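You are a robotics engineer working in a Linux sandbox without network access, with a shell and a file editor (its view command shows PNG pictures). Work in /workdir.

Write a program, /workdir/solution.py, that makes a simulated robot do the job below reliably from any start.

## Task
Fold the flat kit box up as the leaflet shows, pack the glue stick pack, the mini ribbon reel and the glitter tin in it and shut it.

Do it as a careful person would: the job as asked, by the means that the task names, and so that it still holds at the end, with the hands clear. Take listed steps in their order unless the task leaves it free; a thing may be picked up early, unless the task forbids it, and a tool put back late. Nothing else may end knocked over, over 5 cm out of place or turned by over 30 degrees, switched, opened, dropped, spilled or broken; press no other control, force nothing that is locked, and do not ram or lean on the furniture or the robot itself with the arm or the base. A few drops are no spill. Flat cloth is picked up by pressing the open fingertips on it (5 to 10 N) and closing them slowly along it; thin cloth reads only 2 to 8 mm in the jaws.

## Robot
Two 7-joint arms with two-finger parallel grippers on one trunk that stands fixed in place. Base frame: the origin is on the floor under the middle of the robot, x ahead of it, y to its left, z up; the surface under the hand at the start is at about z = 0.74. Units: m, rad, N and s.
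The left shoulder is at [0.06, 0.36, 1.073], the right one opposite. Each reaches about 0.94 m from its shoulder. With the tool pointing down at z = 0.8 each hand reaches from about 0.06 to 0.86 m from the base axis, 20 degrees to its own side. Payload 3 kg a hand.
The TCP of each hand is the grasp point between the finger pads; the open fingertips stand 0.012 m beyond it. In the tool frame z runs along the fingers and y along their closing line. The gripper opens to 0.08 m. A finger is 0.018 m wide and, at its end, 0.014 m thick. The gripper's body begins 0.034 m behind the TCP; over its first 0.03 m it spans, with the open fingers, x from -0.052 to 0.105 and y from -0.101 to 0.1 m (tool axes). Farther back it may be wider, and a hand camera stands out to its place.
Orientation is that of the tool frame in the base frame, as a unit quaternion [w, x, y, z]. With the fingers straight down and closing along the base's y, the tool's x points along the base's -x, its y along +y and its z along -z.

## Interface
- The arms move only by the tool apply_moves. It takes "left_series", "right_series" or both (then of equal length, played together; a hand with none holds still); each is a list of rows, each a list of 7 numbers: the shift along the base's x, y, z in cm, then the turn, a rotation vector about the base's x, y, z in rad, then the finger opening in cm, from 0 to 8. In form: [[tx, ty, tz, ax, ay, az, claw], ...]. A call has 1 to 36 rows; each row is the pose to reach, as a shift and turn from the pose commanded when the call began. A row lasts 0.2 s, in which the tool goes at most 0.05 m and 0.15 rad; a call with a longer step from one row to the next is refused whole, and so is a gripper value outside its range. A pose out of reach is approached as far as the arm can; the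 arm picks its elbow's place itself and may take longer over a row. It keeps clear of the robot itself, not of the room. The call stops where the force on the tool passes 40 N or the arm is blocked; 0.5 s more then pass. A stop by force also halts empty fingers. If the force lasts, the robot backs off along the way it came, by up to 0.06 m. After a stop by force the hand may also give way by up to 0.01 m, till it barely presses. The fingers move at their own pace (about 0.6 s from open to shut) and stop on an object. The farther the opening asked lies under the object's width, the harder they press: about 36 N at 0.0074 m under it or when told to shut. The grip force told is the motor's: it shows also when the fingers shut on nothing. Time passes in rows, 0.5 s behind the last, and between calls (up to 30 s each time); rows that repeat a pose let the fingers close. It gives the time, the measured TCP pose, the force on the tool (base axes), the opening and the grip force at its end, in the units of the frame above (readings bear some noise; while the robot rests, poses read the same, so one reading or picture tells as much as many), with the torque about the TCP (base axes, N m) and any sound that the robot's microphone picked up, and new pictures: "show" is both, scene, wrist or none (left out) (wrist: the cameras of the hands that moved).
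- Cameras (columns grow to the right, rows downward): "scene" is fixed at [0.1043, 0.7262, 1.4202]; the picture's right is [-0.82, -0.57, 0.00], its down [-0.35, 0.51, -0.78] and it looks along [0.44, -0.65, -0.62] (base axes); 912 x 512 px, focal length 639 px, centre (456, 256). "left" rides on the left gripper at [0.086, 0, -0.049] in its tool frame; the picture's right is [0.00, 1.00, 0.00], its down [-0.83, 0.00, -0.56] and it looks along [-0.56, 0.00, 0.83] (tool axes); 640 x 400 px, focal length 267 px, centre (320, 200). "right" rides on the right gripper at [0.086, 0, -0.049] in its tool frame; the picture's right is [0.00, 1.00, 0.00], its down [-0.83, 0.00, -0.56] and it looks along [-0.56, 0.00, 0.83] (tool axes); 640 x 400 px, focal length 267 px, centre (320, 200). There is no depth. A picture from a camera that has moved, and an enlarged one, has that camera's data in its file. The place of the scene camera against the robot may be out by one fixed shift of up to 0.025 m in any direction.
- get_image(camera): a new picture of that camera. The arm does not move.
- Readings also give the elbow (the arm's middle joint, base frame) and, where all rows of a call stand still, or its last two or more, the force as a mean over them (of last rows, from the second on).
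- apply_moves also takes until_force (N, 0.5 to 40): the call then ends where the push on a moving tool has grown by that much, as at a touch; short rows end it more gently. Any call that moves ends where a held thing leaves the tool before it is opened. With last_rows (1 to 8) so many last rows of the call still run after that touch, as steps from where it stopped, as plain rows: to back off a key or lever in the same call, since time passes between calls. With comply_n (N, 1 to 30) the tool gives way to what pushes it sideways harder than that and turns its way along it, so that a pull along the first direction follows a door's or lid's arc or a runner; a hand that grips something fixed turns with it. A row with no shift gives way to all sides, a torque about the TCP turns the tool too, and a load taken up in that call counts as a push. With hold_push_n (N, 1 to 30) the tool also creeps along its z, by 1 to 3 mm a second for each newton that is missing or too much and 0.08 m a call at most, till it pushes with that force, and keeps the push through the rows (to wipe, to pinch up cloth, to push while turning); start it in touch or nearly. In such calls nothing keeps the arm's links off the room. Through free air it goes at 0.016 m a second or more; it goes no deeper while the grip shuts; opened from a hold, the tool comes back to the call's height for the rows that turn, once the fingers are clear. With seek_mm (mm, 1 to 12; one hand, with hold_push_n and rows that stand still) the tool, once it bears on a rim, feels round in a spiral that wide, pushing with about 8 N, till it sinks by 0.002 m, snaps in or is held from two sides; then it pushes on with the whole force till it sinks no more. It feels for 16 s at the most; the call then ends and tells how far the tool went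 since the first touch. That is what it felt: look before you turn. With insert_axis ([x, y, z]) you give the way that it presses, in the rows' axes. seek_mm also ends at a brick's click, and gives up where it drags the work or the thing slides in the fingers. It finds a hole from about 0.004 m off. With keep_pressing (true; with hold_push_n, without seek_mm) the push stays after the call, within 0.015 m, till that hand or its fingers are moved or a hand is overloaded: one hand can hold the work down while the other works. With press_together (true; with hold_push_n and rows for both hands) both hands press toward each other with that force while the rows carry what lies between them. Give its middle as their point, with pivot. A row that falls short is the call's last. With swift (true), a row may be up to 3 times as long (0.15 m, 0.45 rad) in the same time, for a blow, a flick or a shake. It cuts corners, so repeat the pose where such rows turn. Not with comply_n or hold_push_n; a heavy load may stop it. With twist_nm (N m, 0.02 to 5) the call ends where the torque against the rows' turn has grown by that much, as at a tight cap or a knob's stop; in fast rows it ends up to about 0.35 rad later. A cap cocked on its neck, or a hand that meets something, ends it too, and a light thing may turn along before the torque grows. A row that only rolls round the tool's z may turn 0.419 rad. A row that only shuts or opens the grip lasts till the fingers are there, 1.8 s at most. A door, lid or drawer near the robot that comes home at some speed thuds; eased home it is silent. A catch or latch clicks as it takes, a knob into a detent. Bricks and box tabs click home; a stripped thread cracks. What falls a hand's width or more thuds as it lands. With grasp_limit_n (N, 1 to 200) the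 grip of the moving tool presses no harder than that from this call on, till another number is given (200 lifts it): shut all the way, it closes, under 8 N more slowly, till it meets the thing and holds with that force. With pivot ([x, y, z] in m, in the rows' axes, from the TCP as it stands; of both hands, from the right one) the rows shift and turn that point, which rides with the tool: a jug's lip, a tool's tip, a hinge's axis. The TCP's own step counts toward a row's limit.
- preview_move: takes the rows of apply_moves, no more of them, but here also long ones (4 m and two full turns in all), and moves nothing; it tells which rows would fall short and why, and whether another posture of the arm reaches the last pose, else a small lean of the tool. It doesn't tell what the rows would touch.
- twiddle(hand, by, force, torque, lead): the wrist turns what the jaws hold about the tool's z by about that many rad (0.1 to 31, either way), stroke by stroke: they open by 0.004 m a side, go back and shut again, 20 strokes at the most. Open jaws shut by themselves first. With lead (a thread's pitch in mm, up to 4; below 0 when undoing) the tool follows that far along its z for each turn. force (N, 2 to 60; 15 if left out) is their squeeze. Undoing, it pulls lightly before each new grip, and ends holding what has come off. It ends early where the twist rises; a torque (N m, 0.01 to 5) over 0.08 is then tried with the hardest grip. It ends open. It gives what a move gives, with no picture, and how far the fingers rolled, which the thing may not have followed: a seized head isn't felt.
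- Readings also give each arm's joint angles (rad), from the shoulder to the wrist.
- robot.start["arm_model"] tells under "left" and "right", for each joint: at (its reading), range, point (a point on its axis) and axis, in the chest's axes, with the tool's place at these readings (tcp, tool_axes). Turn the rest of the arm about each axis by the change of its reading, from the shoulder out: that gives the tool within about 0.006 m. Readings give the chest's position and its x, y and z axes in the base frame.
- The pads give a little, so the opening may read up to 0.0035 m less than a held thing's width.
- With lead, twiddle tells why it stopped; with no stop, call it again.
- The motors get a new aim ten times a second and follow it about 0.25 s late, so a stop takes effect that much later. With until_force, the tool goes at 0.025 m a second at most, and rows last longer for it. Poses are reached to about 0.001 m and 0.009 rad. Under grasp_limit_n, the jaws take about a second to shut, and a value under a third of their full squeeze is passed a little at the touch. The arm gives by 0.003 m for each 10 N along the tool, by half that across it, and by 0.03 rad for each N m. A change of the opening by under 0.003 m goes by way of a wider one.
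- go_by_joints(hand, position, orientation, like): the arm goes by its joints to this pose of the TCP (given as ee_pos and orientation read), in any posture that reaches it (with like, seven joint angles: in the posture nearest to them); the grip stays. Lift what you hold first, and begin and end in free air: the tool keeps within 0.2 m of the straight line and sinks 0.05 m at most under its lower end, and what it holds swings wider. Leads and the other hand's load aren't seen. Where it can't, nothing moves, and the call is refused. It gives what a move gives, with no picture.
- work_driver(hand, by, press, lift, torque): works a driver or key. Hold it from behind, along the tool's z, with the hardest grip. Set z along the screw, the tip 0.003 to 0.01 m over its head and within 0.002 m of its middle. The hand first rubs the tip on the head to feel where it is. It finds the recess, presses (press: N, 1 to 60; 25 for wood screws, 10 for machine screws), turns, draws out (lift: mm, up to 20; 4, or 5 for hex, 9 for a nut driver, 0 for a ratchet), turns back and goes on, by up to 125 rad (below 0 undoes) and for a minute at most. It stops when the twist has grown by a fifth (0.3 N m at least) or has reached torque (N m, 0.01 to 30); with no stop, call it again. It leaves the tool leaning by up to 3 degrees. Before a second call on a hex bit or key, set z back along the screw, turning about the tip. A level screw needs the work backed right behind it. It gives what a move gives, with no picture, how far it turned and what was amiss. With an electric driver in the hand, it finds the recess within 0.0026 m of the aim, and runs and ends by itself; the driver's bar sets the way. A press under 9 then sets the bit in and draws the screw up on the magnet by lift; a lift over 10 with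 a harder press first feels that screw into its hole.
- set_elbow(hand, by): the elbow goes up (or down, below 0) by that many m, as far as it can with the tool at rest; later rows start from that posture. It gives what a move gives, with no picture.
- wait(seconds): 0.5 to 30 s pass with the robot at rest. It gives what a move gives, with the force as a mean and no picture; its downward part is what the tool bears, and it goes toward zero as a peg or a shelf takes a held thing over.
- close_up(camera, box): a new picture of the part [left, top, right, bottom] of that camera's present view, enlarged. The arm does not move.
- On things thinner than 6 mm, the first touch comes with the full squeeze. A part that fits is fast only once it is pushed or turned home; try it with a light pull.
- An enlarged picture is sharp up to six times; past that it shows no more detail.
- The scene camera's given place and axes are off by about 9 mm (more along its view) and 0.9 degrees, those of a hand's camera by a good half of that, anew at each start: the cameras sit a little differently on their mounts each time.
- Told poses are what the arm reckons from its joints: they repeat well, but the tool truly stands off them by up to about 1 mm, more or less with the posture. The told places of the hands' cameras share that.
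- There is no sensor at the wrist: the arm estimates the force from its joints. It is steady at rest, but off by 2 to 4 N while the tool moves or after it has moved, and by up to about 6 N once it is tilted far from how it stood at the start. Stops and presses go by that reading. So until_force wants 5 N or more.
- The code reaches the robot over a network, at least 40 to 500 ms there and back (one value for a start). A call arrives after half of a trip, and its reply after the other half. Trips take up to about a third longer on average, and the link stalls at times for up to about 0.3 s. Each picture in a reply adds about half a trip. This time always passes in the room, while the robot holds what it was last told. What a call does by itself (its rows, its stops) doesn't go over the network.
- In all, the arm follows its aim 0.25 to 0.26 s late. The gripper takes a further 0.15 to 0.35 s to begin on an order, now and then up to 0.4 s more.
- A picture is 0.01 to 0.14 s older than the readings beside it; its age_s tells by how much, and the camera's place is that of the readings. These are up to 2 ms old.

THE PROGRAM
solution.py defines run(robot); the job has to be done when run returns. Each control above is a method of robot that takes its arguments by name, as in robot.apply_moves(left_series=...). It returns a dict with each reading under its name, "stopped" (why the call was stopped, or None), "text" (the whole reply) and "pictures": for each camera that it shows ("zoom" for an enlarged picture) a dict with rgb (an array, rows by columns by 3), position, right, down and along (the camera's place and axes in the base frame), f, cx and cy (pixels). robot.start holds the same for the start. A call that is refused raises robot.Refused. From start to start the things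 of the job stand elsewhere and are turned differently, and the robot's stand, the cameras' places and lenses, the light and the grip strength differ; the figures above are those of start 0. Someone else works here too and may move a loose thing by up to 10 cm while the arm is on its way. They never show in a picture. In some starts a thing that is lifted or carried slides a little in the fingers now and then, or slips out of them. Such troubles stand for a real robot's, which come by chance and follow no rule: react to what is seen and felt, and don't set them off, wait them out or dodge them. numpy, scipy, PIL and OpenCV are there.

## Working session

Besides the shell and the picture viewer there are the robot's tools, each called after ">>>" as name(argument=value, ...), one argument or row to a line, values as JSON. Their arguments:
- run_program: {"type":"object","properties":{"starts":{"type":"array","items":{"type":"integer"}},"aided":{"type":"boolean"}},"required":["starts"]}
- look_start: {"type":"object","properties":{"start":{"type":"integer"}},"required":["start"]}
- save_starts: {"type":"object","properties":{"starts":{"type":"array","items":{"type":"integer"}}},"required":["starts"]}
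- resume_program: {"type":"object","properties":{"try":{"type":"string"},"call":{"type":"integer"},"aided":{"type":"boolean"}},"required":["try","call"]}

Start 0 reads:
time: 0.0
left_ee_pos: [0.6226, 0.1857, 0.9786]
left_orientation: [0.0, 0.001, 1.0, 0.0]
left_contact_force: [0.0, 0.0, 0.0]
left_wrist_torque: [0.0, 0.0, 0.0]
left_gripper_width: 0.0801
left_grip_force: 0.0
left_joint angles: [0.232, 0.223, 0.072, 2.026, -0.021, 0.892, 0.312]
left_elbow: [0.2051, 0.3201, 1.363]
right_ee_pos: [0.5471, -0.3111, 1.0514]
right_orientation: [0.0, 0.0, 1.0, 0.0]
right_contact_force: [0.0, 0.0, 0.0]
right_wrist_torque: [0.0, 0.0, 0.0]
right_gripper_width: 0.0801
right_grip_force: 0.1
right_joint angles: [0.04, -0.15, 0.058, 2.295, 0.009, 0.995, 0.094]
right_elbow: [0.0939, -0.3539, 1.3979]
chest position: [0.0, 0.0, 1.0732]
chest axes: [[1.0, 0.0, 0.0], [0.0, 1.0, 0.0], [0.0, 0.0, 1.0]]
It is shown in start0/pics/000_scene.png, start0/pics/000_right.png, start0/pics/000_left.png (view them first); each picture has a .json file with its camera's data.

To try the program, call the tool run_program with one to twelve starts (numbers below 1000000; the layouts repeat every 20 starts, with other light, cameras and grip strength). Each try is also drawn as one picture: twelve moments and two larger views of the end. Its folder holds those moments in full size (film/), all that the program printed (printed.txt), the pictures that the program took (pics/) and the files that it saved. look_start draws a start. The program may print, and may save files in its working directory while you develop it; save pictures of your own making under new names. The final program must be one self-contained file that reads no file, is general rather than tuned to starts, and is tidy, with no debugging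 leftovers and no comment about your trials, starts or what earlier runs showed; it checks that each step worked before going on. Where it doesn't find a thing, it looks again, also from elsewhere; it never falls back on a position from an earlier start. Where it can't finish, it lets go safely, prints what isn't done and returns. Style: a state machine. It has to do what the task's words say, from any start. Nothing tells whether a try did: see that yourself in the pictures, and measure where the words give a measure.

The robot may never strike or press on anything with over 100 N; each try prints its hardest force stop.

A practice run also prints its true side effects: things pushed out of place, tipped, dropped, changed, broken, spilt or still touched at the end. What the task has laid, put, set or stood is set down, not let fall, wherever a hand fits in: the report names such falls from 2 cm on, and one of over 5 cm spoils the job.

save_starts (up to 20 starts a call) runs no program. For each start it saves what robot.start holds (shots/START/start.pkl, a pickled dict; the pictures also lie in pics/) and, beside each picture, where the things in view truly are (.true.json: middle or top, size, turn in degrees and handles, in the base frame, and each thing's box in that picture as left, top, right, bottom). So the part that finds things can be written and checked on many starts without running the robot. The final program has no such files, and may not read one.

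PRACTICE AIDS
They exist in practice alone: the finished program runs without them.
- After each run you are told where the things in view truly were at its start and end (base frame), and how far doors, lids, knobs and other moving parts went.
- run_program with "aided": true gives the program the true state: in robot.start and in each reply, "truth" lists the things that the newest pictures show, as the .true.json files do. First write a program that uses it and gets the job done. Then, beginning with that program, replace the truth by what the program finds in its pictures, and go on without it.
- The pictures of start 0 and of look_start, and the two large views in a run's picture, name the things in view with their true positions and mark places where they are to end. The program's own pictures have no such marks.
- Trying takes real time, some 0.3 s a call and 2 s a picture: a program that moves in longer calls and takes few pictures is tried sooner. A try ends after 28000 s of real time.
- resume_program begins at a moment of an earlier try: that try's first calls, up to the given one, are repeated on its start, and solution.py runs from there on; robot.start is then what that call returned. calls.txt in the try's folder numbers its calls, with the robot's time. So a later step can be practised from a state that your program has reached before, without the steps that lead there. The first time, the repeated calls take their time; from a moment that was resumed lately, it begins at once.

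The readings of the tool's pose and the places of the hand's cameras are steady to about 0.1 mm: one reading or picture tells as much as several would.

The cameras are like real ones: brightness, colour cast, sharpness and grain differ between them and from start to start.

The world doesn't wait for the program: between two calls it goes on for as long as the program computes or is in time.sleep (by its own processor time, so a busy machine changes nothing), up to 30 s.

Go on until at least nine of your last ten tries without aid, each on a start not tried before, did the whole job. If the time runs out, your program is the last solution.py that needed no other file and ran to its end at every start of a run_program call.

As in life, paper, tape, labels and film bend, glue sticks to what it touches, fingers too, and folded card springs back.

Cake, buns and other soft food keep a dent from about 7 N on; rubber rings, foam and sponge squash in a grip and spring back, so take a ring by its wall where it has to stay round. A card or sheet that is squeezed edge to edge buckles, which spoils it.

```bash
cd /workdir; ls -laR . | head -50; cat start0/pics/*.json; nproc; free -g; python3 -V
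```

```text
.:
total 16
drwxr-xr-x  4 agent agent 4096 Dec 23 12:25 .
drwxr-xr-x 22 root  root  4096 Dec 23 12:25 ..
drwxr-xr-x  2 agent agent 4096 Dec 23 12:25 pics
drwxr-xr-x  3 agent agent 4096 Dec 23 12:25 start0

./pics:
total 8
drwxr-xr-x 2 agent agent 4096 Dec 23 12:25 .
drwxr-xr-x 4 agent agent 4096 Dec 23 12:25 ..

./start0:
total 12
drwxr-xr-x 3 agent agent 4096 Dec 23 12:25 .
drwxr-xr-x 4 agent agent 4096 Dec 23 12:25 ..
drwxr-xr-x 2 agent agent 4096 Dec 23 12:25 pics

./start0/pics:
total 1300
drwxr-xr-x 2 agent agent   4096 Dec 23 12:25 .
drwxr-xr-x 3 agent agent   4096 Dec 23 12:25 ..
-rw-r--r-- 1 agent agent    192 Jan  1  1970 000_left.json
-rw-r--r-- 1 agent agent 367565 Jan  1  1970 000_left.png
-rw-r--r-- 1 agent agent    197 Jan  1  1970 000_right.json
-rw-r--r-- 1 agent agent 321085 Jan  1  1970 000_right.png
-rw-r--r-- 1 agent agent    198 Jan  1  1970 000_scene.json
-rw-r--r-- 1 agent agent 618448 Jan  1  1970 000_scene.png
{"position": [0.5365, 0.1865, 1.0268], "right": [-0.0006, 1.0, 0.001], "down": [0.8273, -0.0, 0.5617], "along": [0.5617, 0.0011, -0.8273], "f": 267.1, "cx": 320.0, "cy": 200.0, "age_s": 0.027}{"position": [0.4614, -0.3123, 1.0997], "right": [-0.0016, 1.0, -0.0001], "down": [0.8267, 0.0013, 0.5626], "along": [0.5626, 0.0008, -0.8267], "f": 267.1, "cx": 320.0, "cy": 200.0, "age_s": 0.036}{"position": [0.1043, 0.7262, 1.4202], "right": [-0.8248, -0.5654, 0.0], "down": [-0.3507, 0.5116, -0.7844], "along": [0.4435, -0.647, -0.6202], "f": 638.8, "cx": 456.0, "cy": 256.0, "age_s": 0.125}2
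               total        used        free      shared  buff/cache   available
Mem:               3           0           3           0           0           3
Swap:              0           0           0
Python 3.13.15
```

View /workdir/start0/pics/000_scene.png

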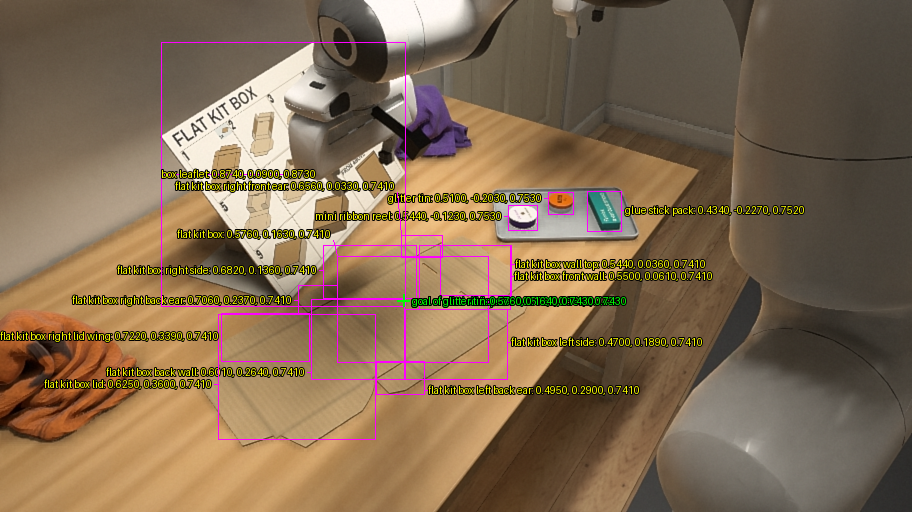

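View /workdir/start0/pics/000_left.png

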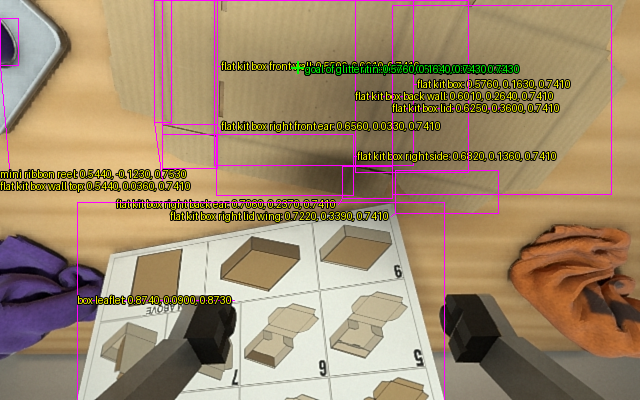

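View /workdir/start0/pics/000_right.png

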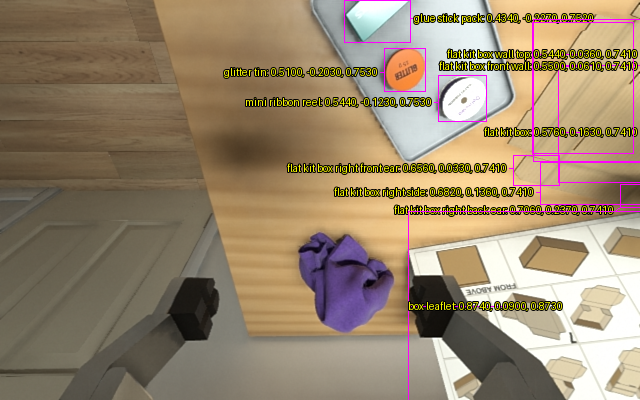

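>>> save_starts(
  starts=[0,1,2,3,4,5,6,7,8,9,10,11,12,13,14,15,16,17,18,19],
)

```text
shots/0: start.pkl, pics/000_scene.true.json, pics/000_right.true.json, pics/000_left.true.json
shots/1: start.pkl, pics/000_scene.true.json, pics/000_right.true.json, pics/000_left.true.json
shots/2: start.pkl, pics/000_scene.true.json, pics/000_right.true.json, pics/000_left.true.json
shots/3: start.pkl, pics/000_scene.true.json, pics/000_right.true.json, pics/000_left.true.json
shots/4: start.pkl, pics/000_scene.true.json, pics/000_right.true.json, pics/000_left.true.json
shots/5: start.pkl, pics/000_scene.true.json, pics/000_right.true.json, pics/000_left.true.json
shots/6: start.pkl, pics/000_scene.true.json, pics/000_right.true.json, pics/000_left.true.json
shots/7: start.pkl, pics/000_scene.true.json, pics/000_right.true.json, pics/000_left.true.json
shots/8: start.pkl, pics/000_scene.true.json, pics/000_right.true.json, pics/000_left.true.json
shots/9: start.pkl, pics/000_scene.true.json, pics/000_right.true.json, pics/000_left.true.json
shots/10: start.pkl, pics/000_scene.true.json, pics/000_right.true.json, pics/000_left.true.json
shots/11: start.pkl, pics/000_scene.true.json, pics/000_right.true.json, pics/000_left.true.json
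shots/12: start.pkl, pics/000_scene.true.json, pics/000_right.true.json, pics/000_left.true.json
shots/13: start.pkl, pics/000_scene.true.json, pics/000_right.true.json, pics/000_left.true.json
shots/14: start.pkl, pics/000_scene.true.json, pics/000_right.true.json, pics/000_left.true.json
shots/15: start.pkl, pics/000_scene.true.json, pics/000_right.true.json, pics/000_left.true.json
shots/16: start.pkl, pics/000_scene.true.json, pics/000_right.true.json, pics/000_left.true.json
shots/17: start.pkl, pics/000_scene.true.json, pics/000_right.true.json, pics/000_left.true.json
shots/18: start.pkl, pics/000_scene.true.json, pics/000_right.true.json, pics/000_left.true.json
shots/19: start.pkl, pics/000_scene.true.json, pics/000_right.true.json, pics/000_left.true.json
```

```bash
cd /workdir; ls -R shots/0; cat shots/0/pics/000_scene.true.json; python3 -c "
import pickle
d=pickle.load(open('shots/0/start.pkl','rb'))
for k,v in d.items():
    if k=='pictures':
        for c,p in v.items(): print(c,{a:(b if a!='rgb' else b.shape) for a,b in p.items()})
    else: print(k,v)
"; pip list 2>/dev/null
```

```text
shots/0:
pics
start.pkl

shots/0/pics:
000_left.json
000_left.png
000_left.true.json
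000_right.json
000_right.png
000_right.true.json
000_scene.json
000_scene.png
000_scene.true.json
{"time_s": 0.0, "things": [{"name": "flat kit box", "centre": [0.576, 0.163, 0.741], "size": [0.173, 0.163, 0.003], "yaw": -14.0, "tilt": 0, "foot_top_z": [0.74, 0.743], "box": [337, 256, 488, 362]}, {"name": "glue stick pack", "centre": [0.434, -0.227, 0.752], "size": [0.104, 0.034, 0.017], "yaw": -50.0, "tilt": 0, "foot_top_z": [0.744, 0.761], "box": [587, 191, 621, 231]}, {"name": "flat kit box inside", "top": [0.576, 0.164, 0.743], "size": [0.146, 0.126], "yaw": -14.0}, {"name": "mini ribbon reel", "centre": [0.544, -0.123, 0.753], "size": [0.052, 0.052, 0.018], "yaw": -39.0, "tilt": 0, "foot_top_z": [0.744, 0.762], "box": [508, 205, 537, 230]}, {"name": "glitter tin", "centre": [0.51, -0.203, 0.753], "size": [0.046, 0.046, 0.018], "yaw": -64.0, "tilt": 0, "foot_top_z": [0.744, 0.762], "box": [548, 192, 573, 214]}, {"name": "flat kit box right side", "centre": [0.682, 0.136, 0.741], "moves": "turns", "axis": [-0.24, -0.97, 0.0], "pivot": [0.66, 0.142, 0.741], "now": 0.0, "shut_open": [90.0, 0.0], "box": [323, 245, 416, 298]}, {"name": "flat kit box back wall", "centre": [0.601, 0.264, 0.741], "moves": "turns", "axis": [0.97, -0.24, 0.0], "pivot": [0.595, 0.242, 0.741], "now": -0.0, "shut_open": [90.0, 0.0], "box": [311, 299, 404, 379]}, {"name": "flat kit box right back ear", "centre": [0.706, 0.237, 0.741], "handles": [[0.707, 0.256, 0.741]], "moves": "turns", "axis": [0.97, -0.24, 0.0], "pivot": [0.701, 0.212, 0.741], "now": 0.0, "shut_open": [90.0, 0.0], "box": [298, 285, 337, 314]}, {"name": "flat kit box front wall", "centre": [0.55, 0.061, 0.741], "moves": "turns", "axis": [-0.97, 0.24, 0.0], "pivot": [0.556, 0.083, 0.741], "now": -0.0, "shut_open": [90.0, 0.0], "box":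 [419, 245, 510, 309]}, {"name": "flat kit box left side", "centre": [0.47, 0.189, 0.741], "moves": "turns", "axis": [0.24, 0.97, 0.0], "pivot": [0.492, 0.184, 0.741], "now": 0.0, "shut_open": [90.0, 0.0], "box": [405, 309, 507, 379]}, {"name": "flat kit box right front ear", "centre": [0.656, 0.033, 0.741], "handles": [[0.646, 0.012, 0.741]], "moves": "turns", "axis": [-0.97, 0.24, 0.0], "pivot": [0.663, 0.06, 0.741], "now": -0.0, "shut_open": [90.0, 0.0], "box": [401, 235, 442, 257]}, {"name": "flat kit box left back ear", "centre": [0.495, 0.29, 0.741], "handles": [[0.508, 0.306, 0.741]], "moves": "turns", "axis": [0.97, -0.24, 0.0], "pivot": [0.488, 0.265, 0.741], "now": 0.0, "shut_open": [90.0, 0.0], "box": [376, 361, 424, 394]}, {"name": "flat kit box wall top", "centre": [0.544, 0.036, 0.741], "moves": "turns", "axis": [-0.97, 0.24, 0.0], "pivot": [0.545, 0.04, 0.741], "now": -0.0, "shut_open": [90.0, 0.0], "box": [440, 245, 511, 295]}, {"name": "flat kit box lid", "centre": [0.625, 0.36, 0.741], "moves": "turns", "axis": [0.97, -0.24, 0.0], "pivot": [0.606, 0.285, 0.741], "now": 0.0, "shut_open": [90.0, 0.0], "box": [218, 314, 375, 439]}, {"name": "flat kit box right lid wing", "centre": [0.722, 0.339, 0.741], "handles": [[0.736, 0.346, 0.741]], "moves": "turns", "axis": [-0.24, -0.97, 0.0], "pivot": [0.704, 0.34, 0.741], "now": 0.0, "shut_open": [90.0, 0.0], "box": [221, 313, 309, 361]}, {"name": "box leaflet", "centre": [0.874, 0.09, 0.873], "size": [0.42, 0.193, 0.265], "yaw": -77.0, "tilt": 0, "foot_top_z": [0.74, 1.005], "box": [161, 42, 405, 306]}]}stopped None
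text time: 0.0
left_ee_pos: [0.6226, 0.1857, 0.9786]
left_orientation: [0.0, 0.001, 1.0, 0.0]
left_contact_force: [0.0, 0.0, 0.0]
left_wrist_torque: [0.0, 0.0, 0.0]
left_gripper_width: 0.0801
left_grip_force: 0.0
left_joint angles: [0.232, 0.223, 0.072, 2.026, -0.021, 0.892, 0.312]
left_elbow: [0.2051, 0.3201, 1.363]
right_ee_pos: [0.5471, -0.3111, 1.0514]
right_orientation: [0.0, 0.0, 1.0, 0.0]
right_contact_force: [0.0, 0.0, 0.0]
right_wrist_torque: [0.0, 0.0, 0.0]
right_gripper_width: 0.0801
right_grip_force: 0.1
right_joint angles: [0.04, -0.15, 0.058, 2.295, 0.009, 0.995, 0.094]
right_elbow: [0.0939, -0.3539, 1.3979]
chest position: [0.0, 0.0, 1.0732]
chest axes: [[1.0, 0.0, 0.0], [0.0, 1.0, 0.0], [0.0, 0.0, 1.0]]
time 0.0
left_ee_pos [0.6226, 0.1857, 0.9786]
left_orientation [0.0, 0.001, 1.0, 0.0]
left_contact_force [0.0, 0.0, 0.0]
left_wrist_torque [0.0, 0.0, 0.0]
left_gripper_width 0.0801
left_grip_force 0.0
left_joint angles [0.232, 0.223, 0.072, 2.026, -0.021, 0.892, 0.312]
left_elbow [0.2051, 0.3201, 1.363]
right_ee_pos [0.5471, -0.3111, 1.0514]
right_orientation [0.0, 0.0, 1.0, 0.0]
right_contact_force [0.0, 0.0, 0.0]
right_wrist_torque [0.0, 0.0, 0.0]
right_gripper_width 0.0801
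right_grip_force 0.1
right_joint angles [0.04, -0.15, 0.058, 2.295, 0.009, 0.995, 0.094]
right_elbow [0.0939, -0.3539, 1.3979]
chest position [0.0, 0.0, 1.0732]
chest axes [[1.0, 0.0, 0.0], [0.0, 1.0, 0.0], [0.0, 0.0, 1.0]]
scene {'position': array([0.1043, 0.7262, 1.4202]), 'right': array([-0.8248, -0.5654,  0.    ]), 'down': array([-0.3507,  0.5116, -0.7844]), 'along': array([ 0.4435, -0.647 , -0.6202]), 'f': 638.8, 'cx': 456.0, 'cy': 256.0, 'age_s': 0.125, 'rgb': (512, 912, 3)}
right {'position': array([ 0.4614, -0.3123,  1.0997]), 'right': array([-1.6e-03,  1.0e+00, -1.0e-04]), 'down': array([0.8267, 0.0013, 0.5626]), 'along': array([ 5.626e-01,  8.000e-04, -8.267e-01]), 'f': 267.1, 'cx': 320.0, 'cy': 200.0, 'age_s': 0.036, 'rgb': (400, 640, 3)}
left {'position': array([0.5365, 0.1865, 1.0268]), 'right': array([-6.e-04,  1.e+00,  1.e-03]), 'down': array([ 0.8273, -0.    ,  0.5617]), 'along': array([ 0.5617,  0.0011, -0.8273]), 'f': 267.1, 'cx': 320.0, 'cy': 200.0, 'age_s': 0.027, 'rgb': (400, 640, 3)}
arm_model {'left': {'at': [0.23143, 0.22375, 0.07208, 2.0272, -0.02042, 0.89134, 0.31311], 'range': [[-2.86234, 2.86234], [-1.72788, 1.72788], [-2.86234, 2.86234], [0.10472, 3.03687], [-2.86234, 2.86234], [-0.57596, 3.12414], [-3.64774, 2.07694]], 'point': [[0.06, 0.36, 0.0], [0.06, 0.36, 0.0], [0.1283, 0.3439, 0.3081], [0.205, 0.3197, 0.2899], [0.5389, 0.2129, 0.1127], [0.5389, 0.2129, 0.1127], [0.6225, 0.1857, 0.0057]], 'axis': [[0.0, 0.0, -1.0], [0.2293, 0.9734, 0.0], [-0.216, 0.0509, -0.9751], [0.297, 0.9547, -0.016], [-0.7397, 0.2406, 0.6284], [0.3093, 0.951, -0.0001], [0.0001, 0.0001, 1.0]], 'slides': [False, False, False, False, False, False, False], 'tcp': [0.6225, 0.1857, -0.0943], 'tool_axes': [[-1.0, 0.0014, 0.0001], [0.0014, 1.0, -0.0001], [-0.0001, -0.0001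, -1.0]]}, 'right': {'at': [0.04102, -0.1501, 0.05794, 2.29528, 0.00925, 0.99554, 0.09355], 'range': [[-2.86234, 2.86234], [-1.72788, 1.72788], [-2.86234, 2.86234], [0.10472, 3.03687], [-2.86234, 2.86234], [-0.57596, 3.12414], [-3.64774, 2.07694]], 'point': [[0.06, -0.36, 0.0], [0.06, -0.36, 0.0], [0.0128, -0.3619, 0.3124], [0.0939, -0.3538, 0.3248], [0.4595, -0.319, 0.1853], [0.4595, -0.319, 0.1853], [0.5471, -0.3109, 0.0784]], 'axis': [[0.0, 0.0, 1.0], [-0.041, 0.9992, 0.0], [-0.1495, -0.0061, 0.9887], [-0.098, 0.9951, -0.0087], [0.8358, 0.0776, -0.5435], [-0.093, 0.9957, -0.0009], [0.0007, -0.0008, -1.0]], 'slides': [False, False, False, False, False, False, False], 'tcp': [0.5472, -0.311, -0.0216], 'tool_axes': [[-1.0, 0.0004, -0.0007], [0.0004, 1.0, -0.0008], [0.0007, -0.0008, -1.0]]}}
```

```bash
cd /workdir; python3 -c "
import json,glob
for s in range(20):
    T={}
    for c in ['scene','left','right']:
        for t in json.load(open(f'shots/{s}/pics/000_{c}.true.json'))['things']:
            T[t['name']]=t
    print('---',s)
    for n,t in T.items():
        if 'moves' not in t:
            print('  ',n,t.get('centre',t.get('top')),t['size'],t['yaw'])
"
python3 -c "
import pickle
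from PIL import Image
import numpy as np
ims=[pickle.load(open(f'/workdir/shots/{s}/start.pkl','rb'))['scene']['rgb'] for s in range(20)]
for k in range(0,20,6):
    sub=ims[k:k+6]
    while len(sub)<6: sub.append(sub[0]*0)
    Image.fromarray(np.vstack([np.hstack(sub[i:i+2]) for i in (0,2,4)])).save(f'/workdir/pics/m{k}.png')
"
```

```text
--- 0
   flat kit box [0.576, 0.163, 0.741] [0.173, 0.163, 0.003] -14.0
   glue stick pack [0.434, -0.227, 0.752] [0.104, 0.034, 0.017] -50.0
   flat kit box inside [0.576, 0.164, 0.743] [0.146, 0.126] -14.0
   mini ribbon reel [0.544, -0.123, 0.753] [0.052, 0.052, 0.018] -39.0
   glitter tin [0.51, -0.203, 0.753] [0.046, 0.046, 0.018] -64.0
   box leaflet [0.874, 0.09, 0.873] [0.42, 0.193, 0.265] -77.0
--- 1
   flat kit box [0.463, 0.198, 0.741] [0.173, 0.163, 0.003] -1.0
   glue stick pack [0.617, -0.156, 0.752] [0.104, 0.034, 0.017] 163.0
   flat kit box inside [0.463, 0.2, 0.743] [0.146, 0.126] -1.0
   mini ribbon reel [0.581, -0.303, 0.753] [0.052, 0.052, 0.018] 174.0
   glitter tin [0.567, -0.217, 0.753] [0.046, 0.046, 0.018] 149.0
   box leaflet [0.797, 0.219, 0.873] [0.42, 0.193, 0.265] -96.0
   order tray [0.59, -0.226, 0.746] [0.16, 0.25, 0.012] 159.0Traceback (most recent call last):
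  File "<string>", line 11, in <module>
    print('  ',n,t.get('centre',t.get('top')),t['size'],t['yaw'])
                                              ~^^^^^^^^
KeyError: 'size'
Traceback (most recent call last):
  File "<string>", line 5, in <module>
    ims=[pickle.load(open(f'/workdir/shots/{s}/start.pkl','rb'))['scene']['rgb'] for s in range(20)]
         ~~~~~~~~~~~~~~~~~~~~~~~~~~~~~~~~~~~~~~~~~~~~~~~~~~~~~~~^^^^^^^^^
KeyError: 'scene'
```

```bash
cd /workdir; python3 -c "
import json,glob
for s in range(20):
    T={}
    for c in ['scene','left','right']:
        for t in json.load(open(f'shots/{s}/pics/000_{c}.true.json'))['things']:
            T[t['name']]=t
    print('---',s)
    for n,t in T.items():
        if 'moves' not in t:
            print('  ',n,t.get('centre',t.get('top')),t.get('size'),t.get('yaw'))
"
python3 -c "
import pickle
from PIL import Image
import numpy as np
ims=[pickle.load(open(f'/workdir/shots/{s}/start.pkl','rb'))['pictures']['scene']['rgb'] for s in range(20)]
for k in range(0,20,6):
    sub=ims[k:k+6]
    while len(sub)<6: sub.append(sub[0]*0)
    Image.fromarray(np.vstack([np.hstack(sub[i:i+2]) for i in (0,2,4)])).save(f'/workdir/pics/m{k}.png')
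"
```

```text
--- 0
   flat kit box [0.576, 0.163, 0.741] [0.173, 0.163, 0.003] -14.0
   glue stick pack [0.434, -0.227, 0.752] [0.104, 0.034, 0.017] -50.0
   flat kit box inside [0.576, 0.164, 0.743] [0.146, 0.126] -14.0
   mini ribbon reel [0.544, -0.123, 0.753] [0.052, 0.052, 0.018] -39.0
   glitter tin [0.51, -0.203, 0.753] [0.046, 0.046, 0.018] -64.0
   box leaflet [0.874, 0.09, 0.873] [0.42, 0.193, 0.265] -77.0
--- 1
   flat kit box [0.463, 0.198, 0.741] [0.173, 0.163, 0.003] -1.0
   glue stick pack [0.617, -0.156, 0.752] [0.104, 0.034, 0.017] 163.0
   flat kit box inside [0.463, 0.2, 0.743] [0.146, 0.126] -1.0
   mini ribbon reel [0.581, -0.303, 0.753] [0.052, 0.052, 0.018] 174.0
   glitter tin [0.567, -0.217, 0.753] [0.046, 0.046, 0.018] 149.0
   box leaflet [0.797, 0.219, 0.873] [0.42, 0.193, 0.265] -96.0
   order tray [0.59, -0.226, 0.746] [0.16, 0.25, 0.012] 159.0
   purple t-shirt [0.832, -0.255, 0.776] None None
--- 2
   flat kit box [0.544, 0.27, 0.741] [0.173, 0.163, 0.003] 16.0
   glue stick pack [0.5, -0.079, 0.752] [0.104, 0.034, 0.017] -89.0
   flat kit box inside [0.543, 0.272, 0.743] [0.146, 0.126] 16.0
   mini ribbon reel [0.651, -0.066, 0.753] [0.052, 0.052, 0.018] -78.0
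   glitter tin [0.574, -0.107, 0.753] [0.046, 0.046, 0.018] -103.0
   order tray [0.575, -0.082, 0.746] [0.16, 0.25, 0.012] -93.0
   purple t-shirt [0.832, -0.155, 0.776] None None
--- 3
   flat kit box [0.448, 0.187, 0.741] [0.173, 0.163, 0.003] 24.0
   glue stick pack [0.555, -0.166, 0.752] [0.104, 0.034, 0.017] 68.0
   flat kit box inside [0.448, 0.188, 0.743] [0.146, 0.126] 24.0
   mini ribbon reel [0.412, -0.117, 0.753] [0.052, 0.052, 0.018] 79.0
   glitter tin [0.499, -0.11, 0.753] [0.046, 0.046, 0.018] 54.0
   purple t-shirt [0.782, -0.155, 0.776] None None
   order tray [0.488, -0.133, 0.746] [0.16, 0.25, 0.012] 64.0
   box leaflet [0.786, 0.303, 0.873] [0.42, 0.193, 0.265] -74.0
--- 4
   flat kit box [0.465, 0.021, 0.741] [0.173, 0.163, 0.003] 2.0
   glue stick pack [0.405, -0.395, 0.752] [0.104, 0.034, 0.017] -7.0
   flat kit box inside [0.465, 0.023, 0.743] [0.146, 0.126] 2.0
   mini ribbon reel [0.413, -0.244, 0.753] [0.052, 0.052, 0.018] 4.0
   glitter tin [0.443, -0.326, 0.753] [0.046, 0.046, 0.018] -21.0
   order tray [0.419, -0.321, 0.746] [0.16, 0.25, 0.012] -11.0
   purple t-shirt [0.782, -0.355, 0.776] None None
   box leaflet [0.721, -0.016, 0.873] [0.42, 0.193, 0.265] -103.0
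--- 5
   flat kit box [0.431, 0.222, 0.741] [0.173, 0.163, 0.003] 6.0
   glue stick pack [0.388, -0.273, 0.752] [0.104, 0.034, 0.017] -26.0
   flat kit box inside [0.431, 0.224, 0.743] [0.146, 0.126] 6.0
   mini ribbon reel [0.445, -0.133, 0.753] [0.052, 0.052, 0.018] -15.0
   glitter tin [0.447, -0.22, 0.753] [0.046, 0.046, 0.018] -40.0
   box leaflet [0.738, 0.194, 0.873] [0.42, 0.193, 0.265] -100.0
   order tray [0.425, -0.208, 0.746] [0.16, 0.25, 0.012] -30.0
--- 6
   flat kit box [0.409, 0.144, 0.741] [0.173, 0.163, 0.003] -22.0
   glue stick pack [0.528, -0.144, 0.752] [0.104, 0.034, 0.017] -172.0
   flat kit box inside [0.409, 0.146, 0.743] [0.146, 0.126] -22.0
   mini ribbon reel [0.558, -0.292, 0.753] [0.052, 0.052, 0.018] -161.0
   glitter tin [0.508, -0.22, 0.753] [0.046, 0.046, 0.018] 174.0
   box leaflet [0.797, 0.138, 0.873] [0.42, 0.193, 0.265] -84.0
   order tray [0.533, -0.219, 0.746] [0.16, 0.25, 0.012] -176.0
   purple t-shirt [0.782, -0.255, 0.776] None None
--- 7
   flat kit box [0.587, 0.119, 0.741] [0.173, 0.163, 0.003] 1.0
   glue stick pack [0.469, -0.152, 0.752] [0.104, 0.034, 0.017] -166.0
   flat kit box inside [0.587, 0.121, 0.743] [0.146, 0.126] 1.0
   mini ribbon reel [0.516, -0.296, 0.753] [0.052, 0.052, 0.018] -155.0
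   glitter tin [0.458, -0.23, 0.753] [0.046, 0.046, 0.018] -180.0
   order tray [0.482, -0.226, 0.746] [0.16, 0.25, 0.012] -170.0
--- 8
   flat kit box [0.389, 0.14, 0.741] [0.173, 0.163, 0.003] -34.0
   glue stick pack [0.549, -0.263, 0.752] [0.104, 0.034, 0.017] 130.0
   flat kit box inside [0.39, 0.141, 0.743] [0.146, 0.126] -34.0
   mini ribbon reel [0.439, -0.368, 0.753] [0.052, 0.052, 0.018] 141.0
   glitter tin [0.474, -0.287, 0.753] [0.046, 0.046, 0.018] 116.0
   order tray [0.488, -0.307, 0.746] [0.16, 0.25, 0.012] 126.0
--- 9
   flat kit box [0.578, 0.288, 0.741] [0.173, 0.163, 0.003] 3.0
   glue stick pack [0.552, -0.142, 0.752] [0.104, 0.034, 0.017] -19.0
   flat kit box inside [0.578, 0.289, 0.743] [0.146, 0.126] 3.0
   mini ribbon reel [0.593, 0.004, 0.753] [0.052, 0.052, 0.018] -8.0
   glitter tin [0.605, -0.083, 0.753] [0.046, 0.046, 0.018] -33.0
   order tray [0.582, -0.073, 0.746] [0.16, 0.25, 0.012] -23.0
   purple t-shirt [0.882, -0.155, 0.776] None None
--- 10
   flat kit box [0.451, 0.236, 0.741] [0.173, 0.163, 0.003] 16.0
   glue stick pack [0.589, -0.079, 0.752] [0.104, 0.034, 0.017] 83.0
   flat kit box inside [0.451, 0.238, 0.743] [0.146, 0.126] 16.0
   mini ribbon reel [0.438, -0.071, 0.753] [0.052, 0.052, 0.018] 94.0
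   glitter tin [0.52, -0.041, 0.753] [0.046, 0.046, 0.018] 69.0
   order tray [0.515, -0.065, 0.746] [0.16, 0.25, 0.012] 79.0
   box leaflet [0.786, 0.277, 0.873] [0.42, 0.193, 0.265] -89.0
--- 11
   flat kit box [0.486, 0.048, 0.741] [0.173, 0.163, 0.003] 24.0
   glue stick pack [0.5, -0.204, 0.752] [0.104, 0.034, 0.017] 175.0
   flat kit box inside [0.485, 0.049, 0.743] [0.146, 0.126] 24.0
   mini ribbon reel [0.496, -0.355, 0.753] [0.052, 0.052, 0.018] -174.0
   glitter tin [0.463, -0.274, 0.753] [0.046, 0.046, 0.018] 161.0
   order tray [0.488, -0.278, 0.746] [0.16, 0.25, 0.012] 171.0
--- 12
   flat kit box [0.407, 0.204, 0.741] [0.173, 0.163, 0.003] -27.0
   glue stick pack [0.375, -0.204, 0.752] [0.104, 0.034, 0.017] -88.0
   flat kit box inside [0.408, 0.206, 0.743] [0.146, 0.126] -27.0
   mini ribbon reel [0.526, -0.188, 0.753] [0.052, 0.052, 0.018] -77.0
   glitter tin [0.45, -0.231, 0.753] [0.046, 0.046, 0.018] -102.0
   order tray [0.45, -0.206, 0.746] [0.16, 0.25, 0.012] -92.0
   box leaflet [0.737, 0.092, 0.873] [0.42, 0.193, 0.265] -90.0
   purple t-shirt [0.782, -0.255, 0.776] None None
--- 13
   flat kit box [0.499, 0.187, 0.741] [0.173, 0.163, 0.003] -36.0
   glue stick pack [0.663, -0.064, 0.752] [0.104, 0.034, 0.017] -178.0
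   flat kit box inside [0.5, 0.188, 0.743] [0.146, 0.126] -36.0
   mini ribbon reel [0.678, -0.214, 0.753] [0.052, 0.052, 0.018] -167.0
   glitter tin [0.635, -0.138, 0.753] [0.046, 0.046, 0.018] 168.0
   order tray [0.66, -0.139, 0.746] [0.16, 0.25, 0.012] 178.0
--- 14
   flat kit box [0.627, 0.156, 0.741] [0.173, 0.163, 0.003] 0.0
   glue stick pack [0.674, -0.179, 0.752] [0.104, 0.034, 0.017] 70.0
   flat kit box inside [0.627, 0.158, 0.743] [0.146, 0.126] 0.0
   mini ribbon reel [0.529, -0.135, 0.753] [0.052, 0.052, 0.018] 81.0
   glitter tin [0.616, -0.125, 0.753] [0.046, 0.046, 0.018] 56.0
   order tray [0.605, -0.148, 0.746] [0.16, 0.25, 0.012] 66.0
--- 15
   flat kit box [0.462, 0.21, 0.741] [0.173, 0.163, 0.003] -3.0
   glue stick pack [0.524, -0.074, 0.752] [0.104, 0.034, 0.017] 123.0
   flat kit box inside [0.462, 0.212, 0.743] [0.146, 0.126] -3.0
   mini ribbon reel [0.403, -0.165, 0.753] [0.052, 0.052, 0.018] 134.0
   glitter tin [0.446, -0.089, 0.753] [0.046, 0.046, 0.018] 109.0
   purple t-shirt [0.832, -0.255, 0.776] None None
--- 16
   flat kit box [0.566, 0.186, 0.741] [0.173, 0.163, 0.003] -19.0
   glue stick pack [0.634, -0.172, 0.752] [0.104, 0.034, 0.017] 111.0
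   flat kit box inside [0.566, 0.188, 0.743] [0.146, 0.126] -19.0
   mini ribbon reel [0.496, -0.235, 0.753] [0.052, 0.052, 0.018] 122.0
   glitter tin [0.555, -0.17, 0.753] [0.046, 0.046, 0.018] 97.0
   order tray [0.562, -0.194, 0.746] [0.16, 0.25, 0.012] 107.0
--- 17
   flat kit box [0.489, 0.244, 0.741] [0.173, 0.163, 0.003] 15.0
   glue stick pack [0.585, -0.14, 0.752] [0.104, 0.034, 0.017] 93.0
   flat kit box inside [0.489, 0.246, 0.743] [0.146, 0.126] 15.0
   mini ribbon reel [0.435, -0.158, 0.753] [0.052, 0.052, 0.018] 104.0
   glitter tin [0.51, -0.114, 0.753] [0.046, 0.046, 0.018] 79.0
   order tray [0.51, -0.139, 0.746] [0.16, 0.25, 0.012] 89.0
--- 18
   flat kit box [0.531, 0.182, 0.741] [0.173, 0.163, 0.003] 21.0
   glue stick pack [0.385, -0.117, 0.752] [0.104, 0.034, 0.017] -98.0
   flat kit box inside [0.53, 0.184, 0.743] [0.146, 0.126] 21.0
   mini ribbon reel [0.535, -0.129, 0.753] [0.052, 0.052, 0.018] -87.0
   glitter tin [0.452, -0.157, 0.753] [0.046, 0.046, 0.018] -112.0
   order tray [0.458, -0.133, 0.746] [0.16, 0.25, 0.012] -102.0
--- 19
   flat kit box [0.423, 0.216, 0.741] [0.173, 0.163, 0.003] -9.0
   glue stick pack [0.457, -0.189, 0.752] [0.104, 0.034, 0.017] 43.0
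   flat kit box inside [0.424, 0.218, 0.743] [0.146, 0.126] -9.0
   mini ribbon reel [0.346, -0.086, 0.753] [0.052, 0.052, 0.018] 54.0
   glitter tin [0.428, -0.115, 0.753] [0.046, 0.046, 0.018] 29.0
   box leaflet [0.734, 0.27, 0.873] [0.42, 0.193, 0.265] -91.0
   order tray [0.409, -0.131, 0.746] [0.16, 0.25, 0.012] 39.0
```

View /workdir/pics/m0.png

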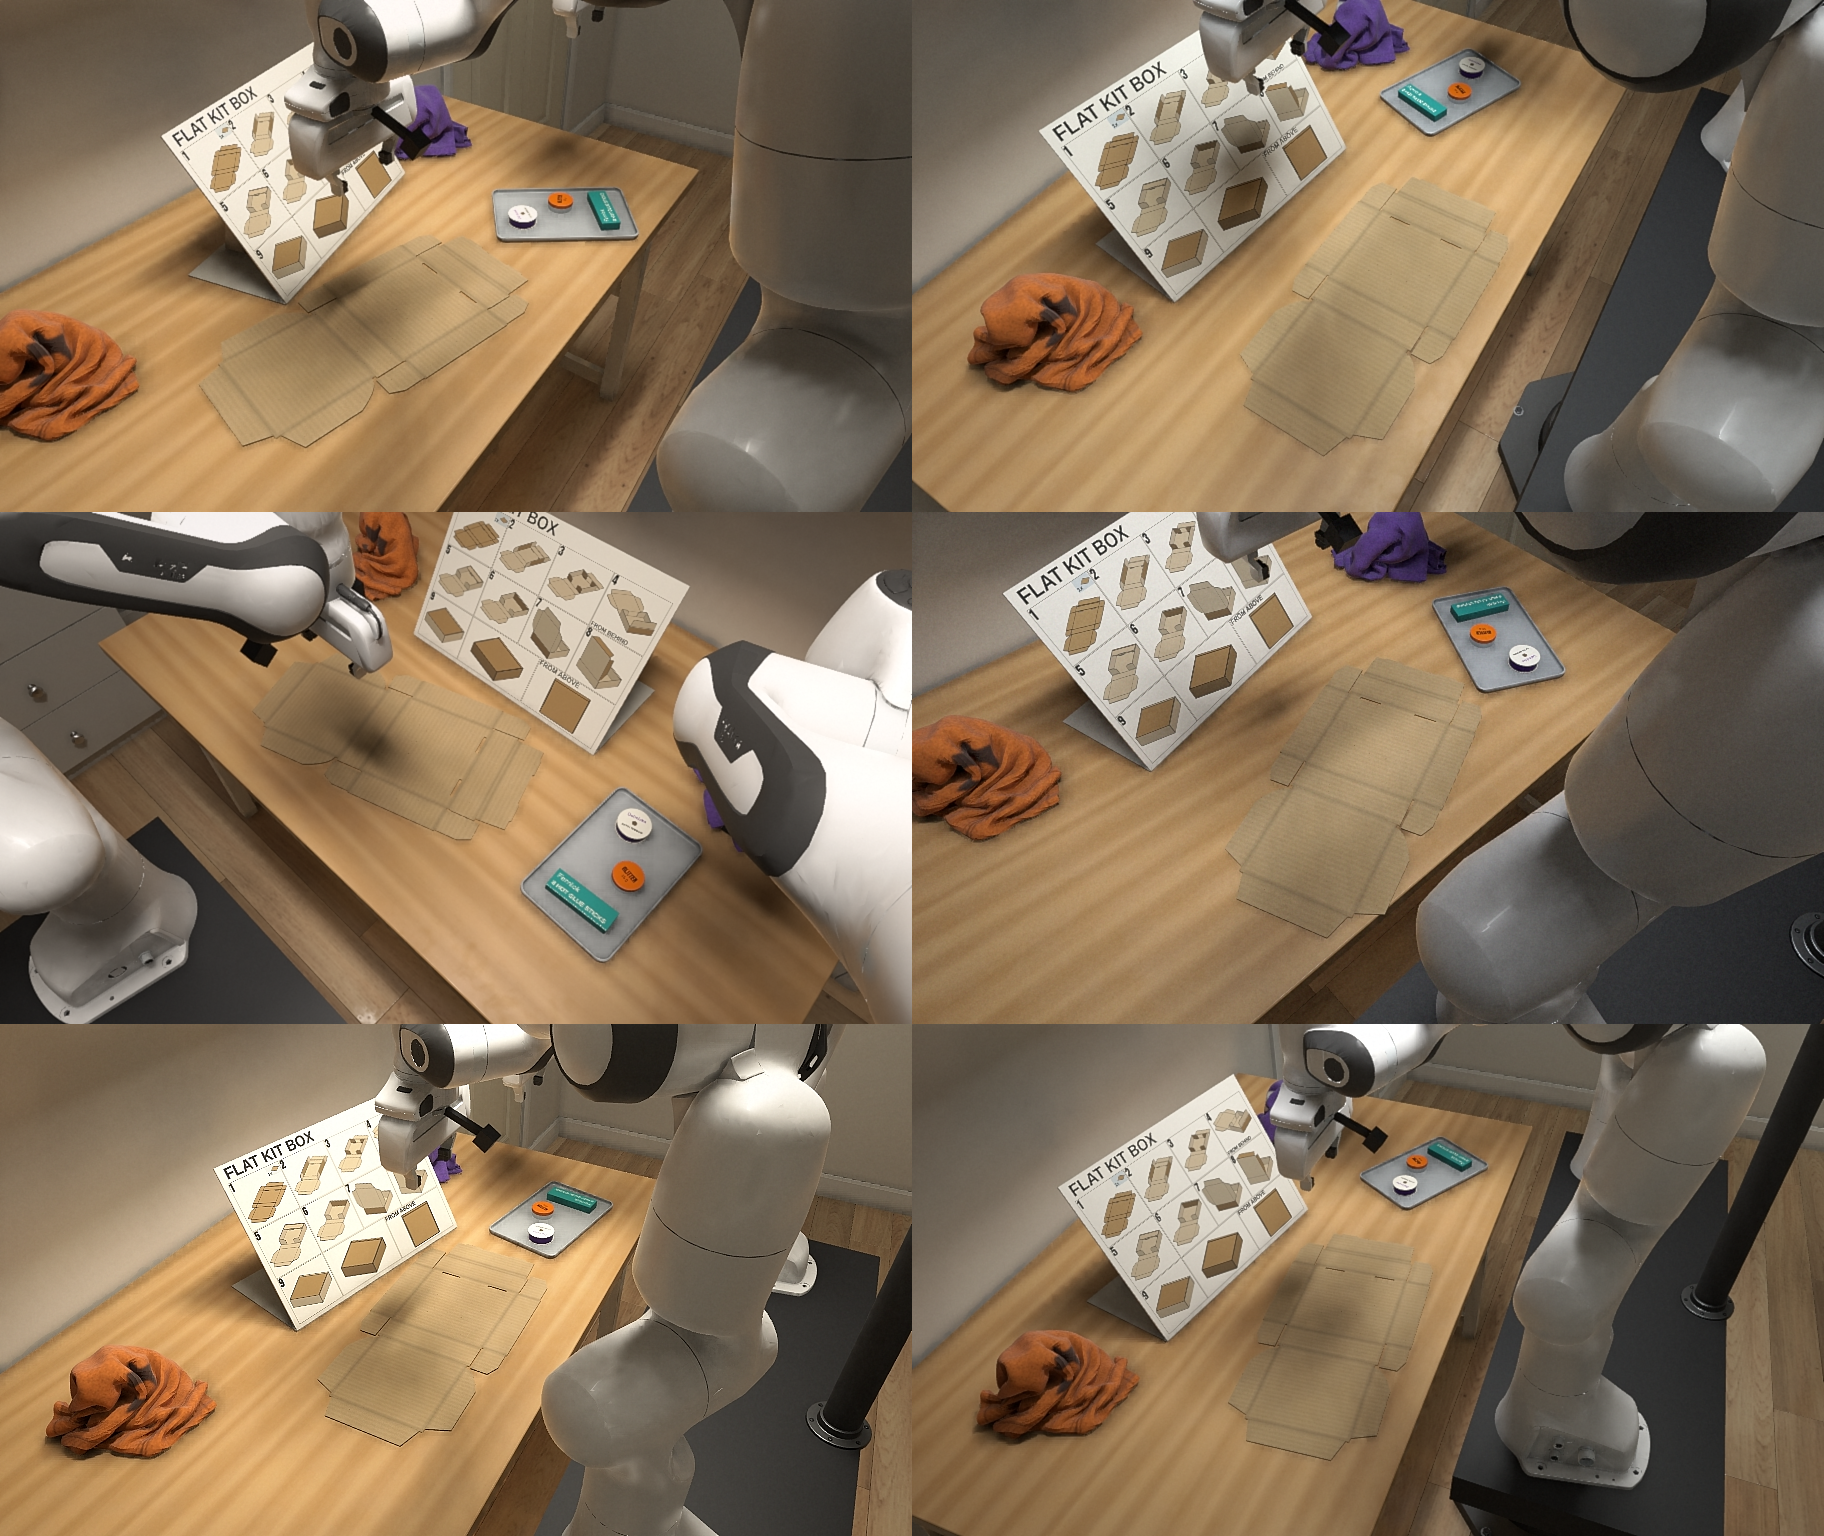

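View /workdir/pics/m6.png

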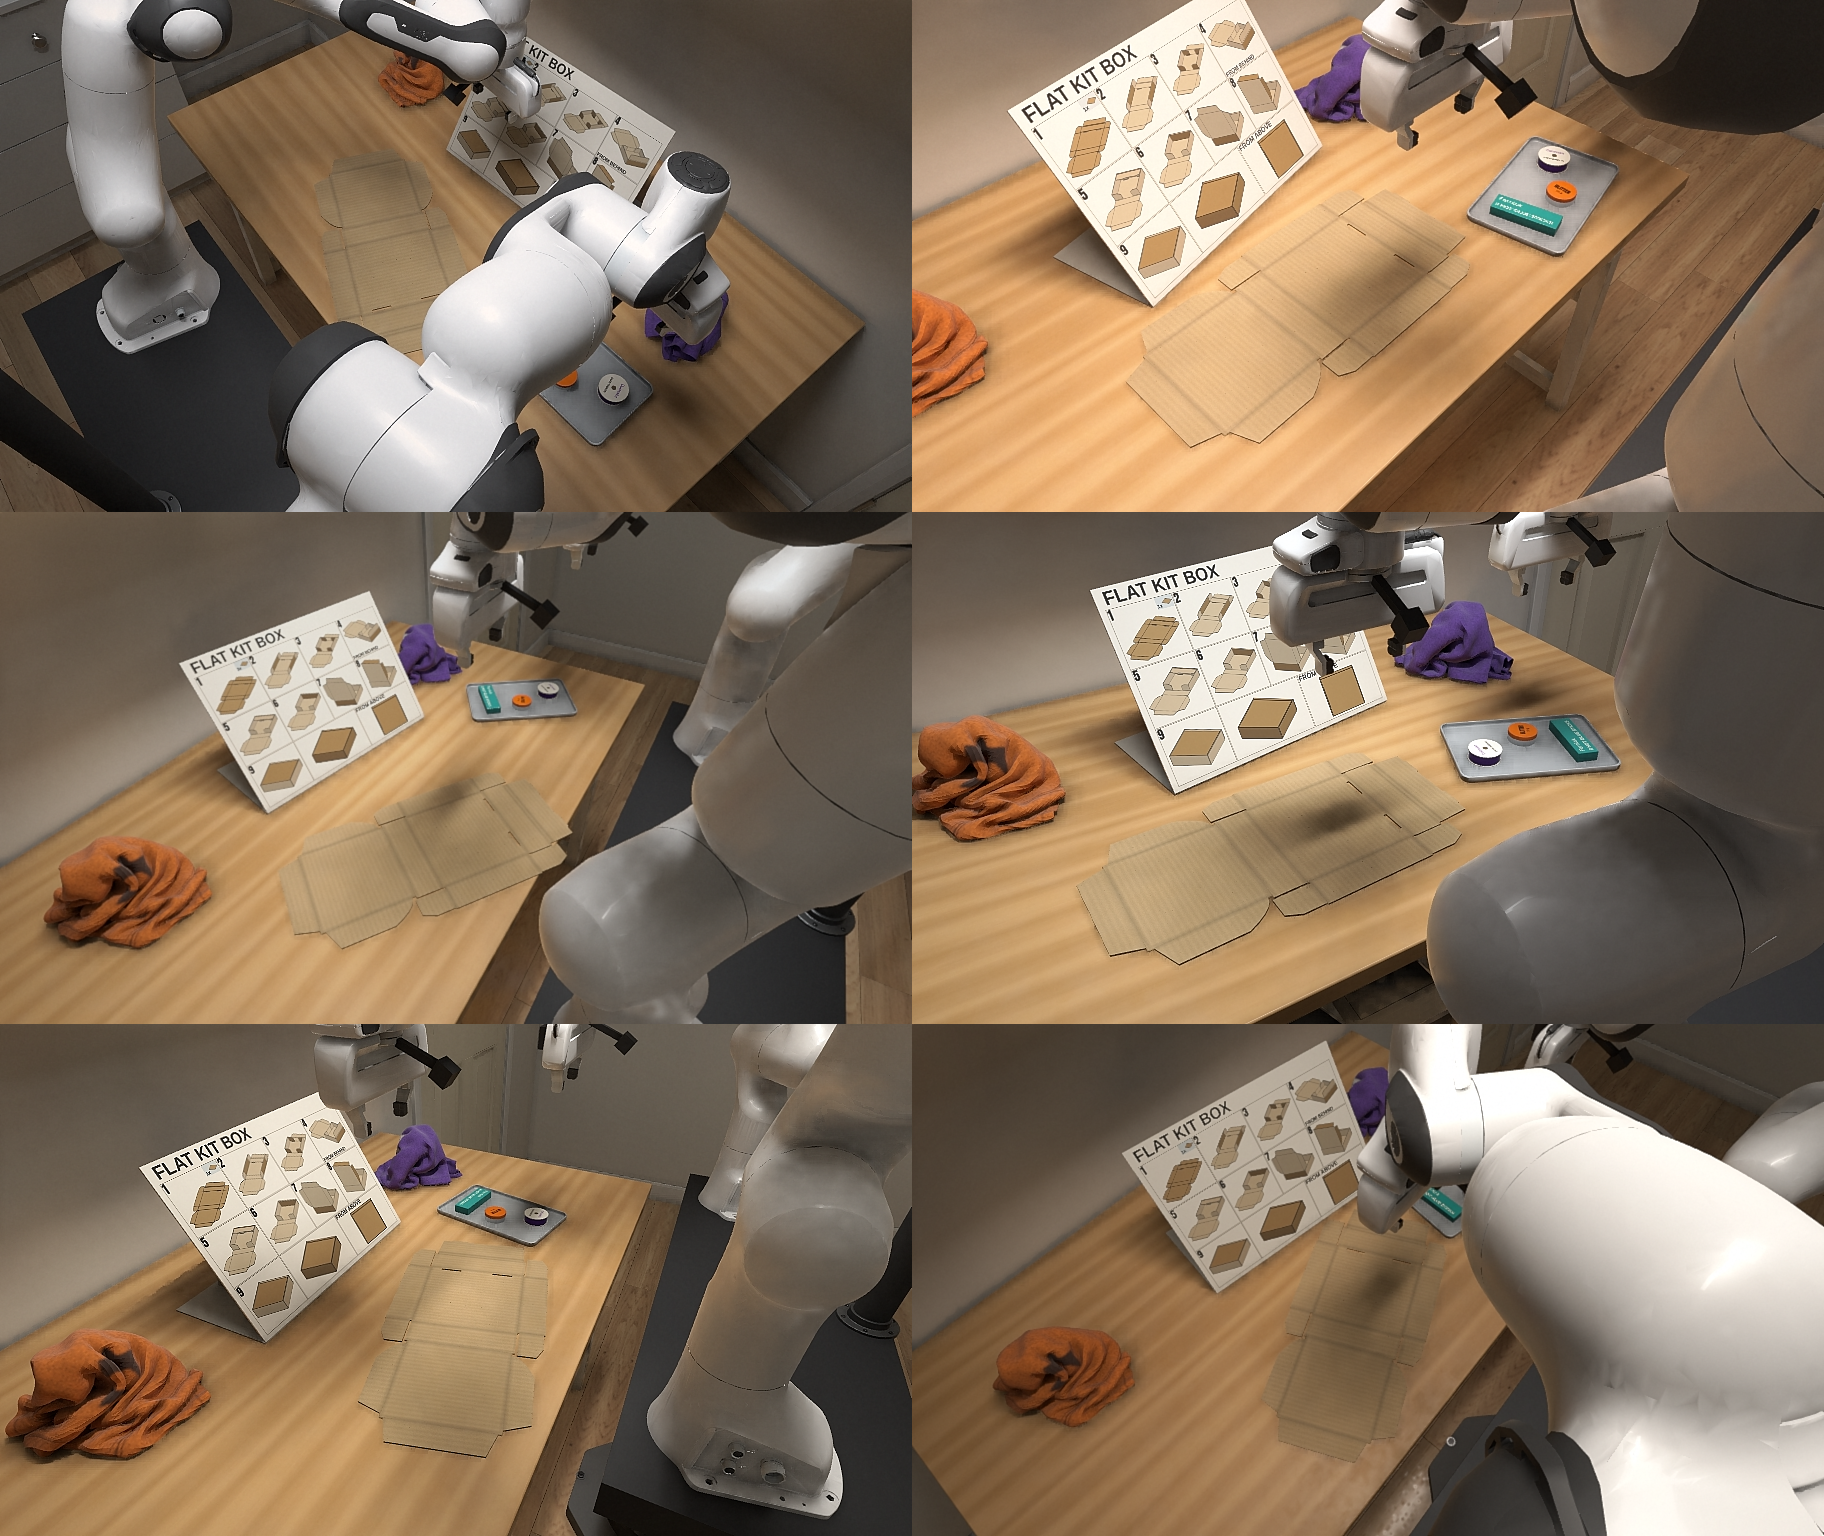

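```bash
cd /workdir; cat > solution.py <<'EOF'
import numpy as np, pickle
from PIL import Image
def run(robot):
    print([m for m in dir(robot) if not m.startswith('_')])
    print(robot.start.keys())
    for t in robot.start['truth']['things'] if isinstance(robot.start['truth'],dict) else robot.start['truth']: print(t)
    # move the left arm out of the way
    rows=[[-1.0*i,2*i,1.5*i,0,0,0,8] for i in range(1,13)]
    r=robot.apply_moves(left_series=rows,show='both')
    print(r.keys()); print(r['text'])
    for i,b in enumerate([[90,10,260,180],[230,0,400,170],[160,140,330,310],[270,60,420,210],[90,0,420,310]]):
        r=robot.close_up(camera='scene',box=b)
        print(r['text'], {k:v.keys() for k,v in r['pictures'].items()}, r['pictures']['zoom']['rgb'].shape, r['pictures']['zoom']['f'])
    r=robot.close_up(camera='scene',box=[200,180,570,460])
    print(r.get('truth'))
EOF
```

```text
(no output)
```

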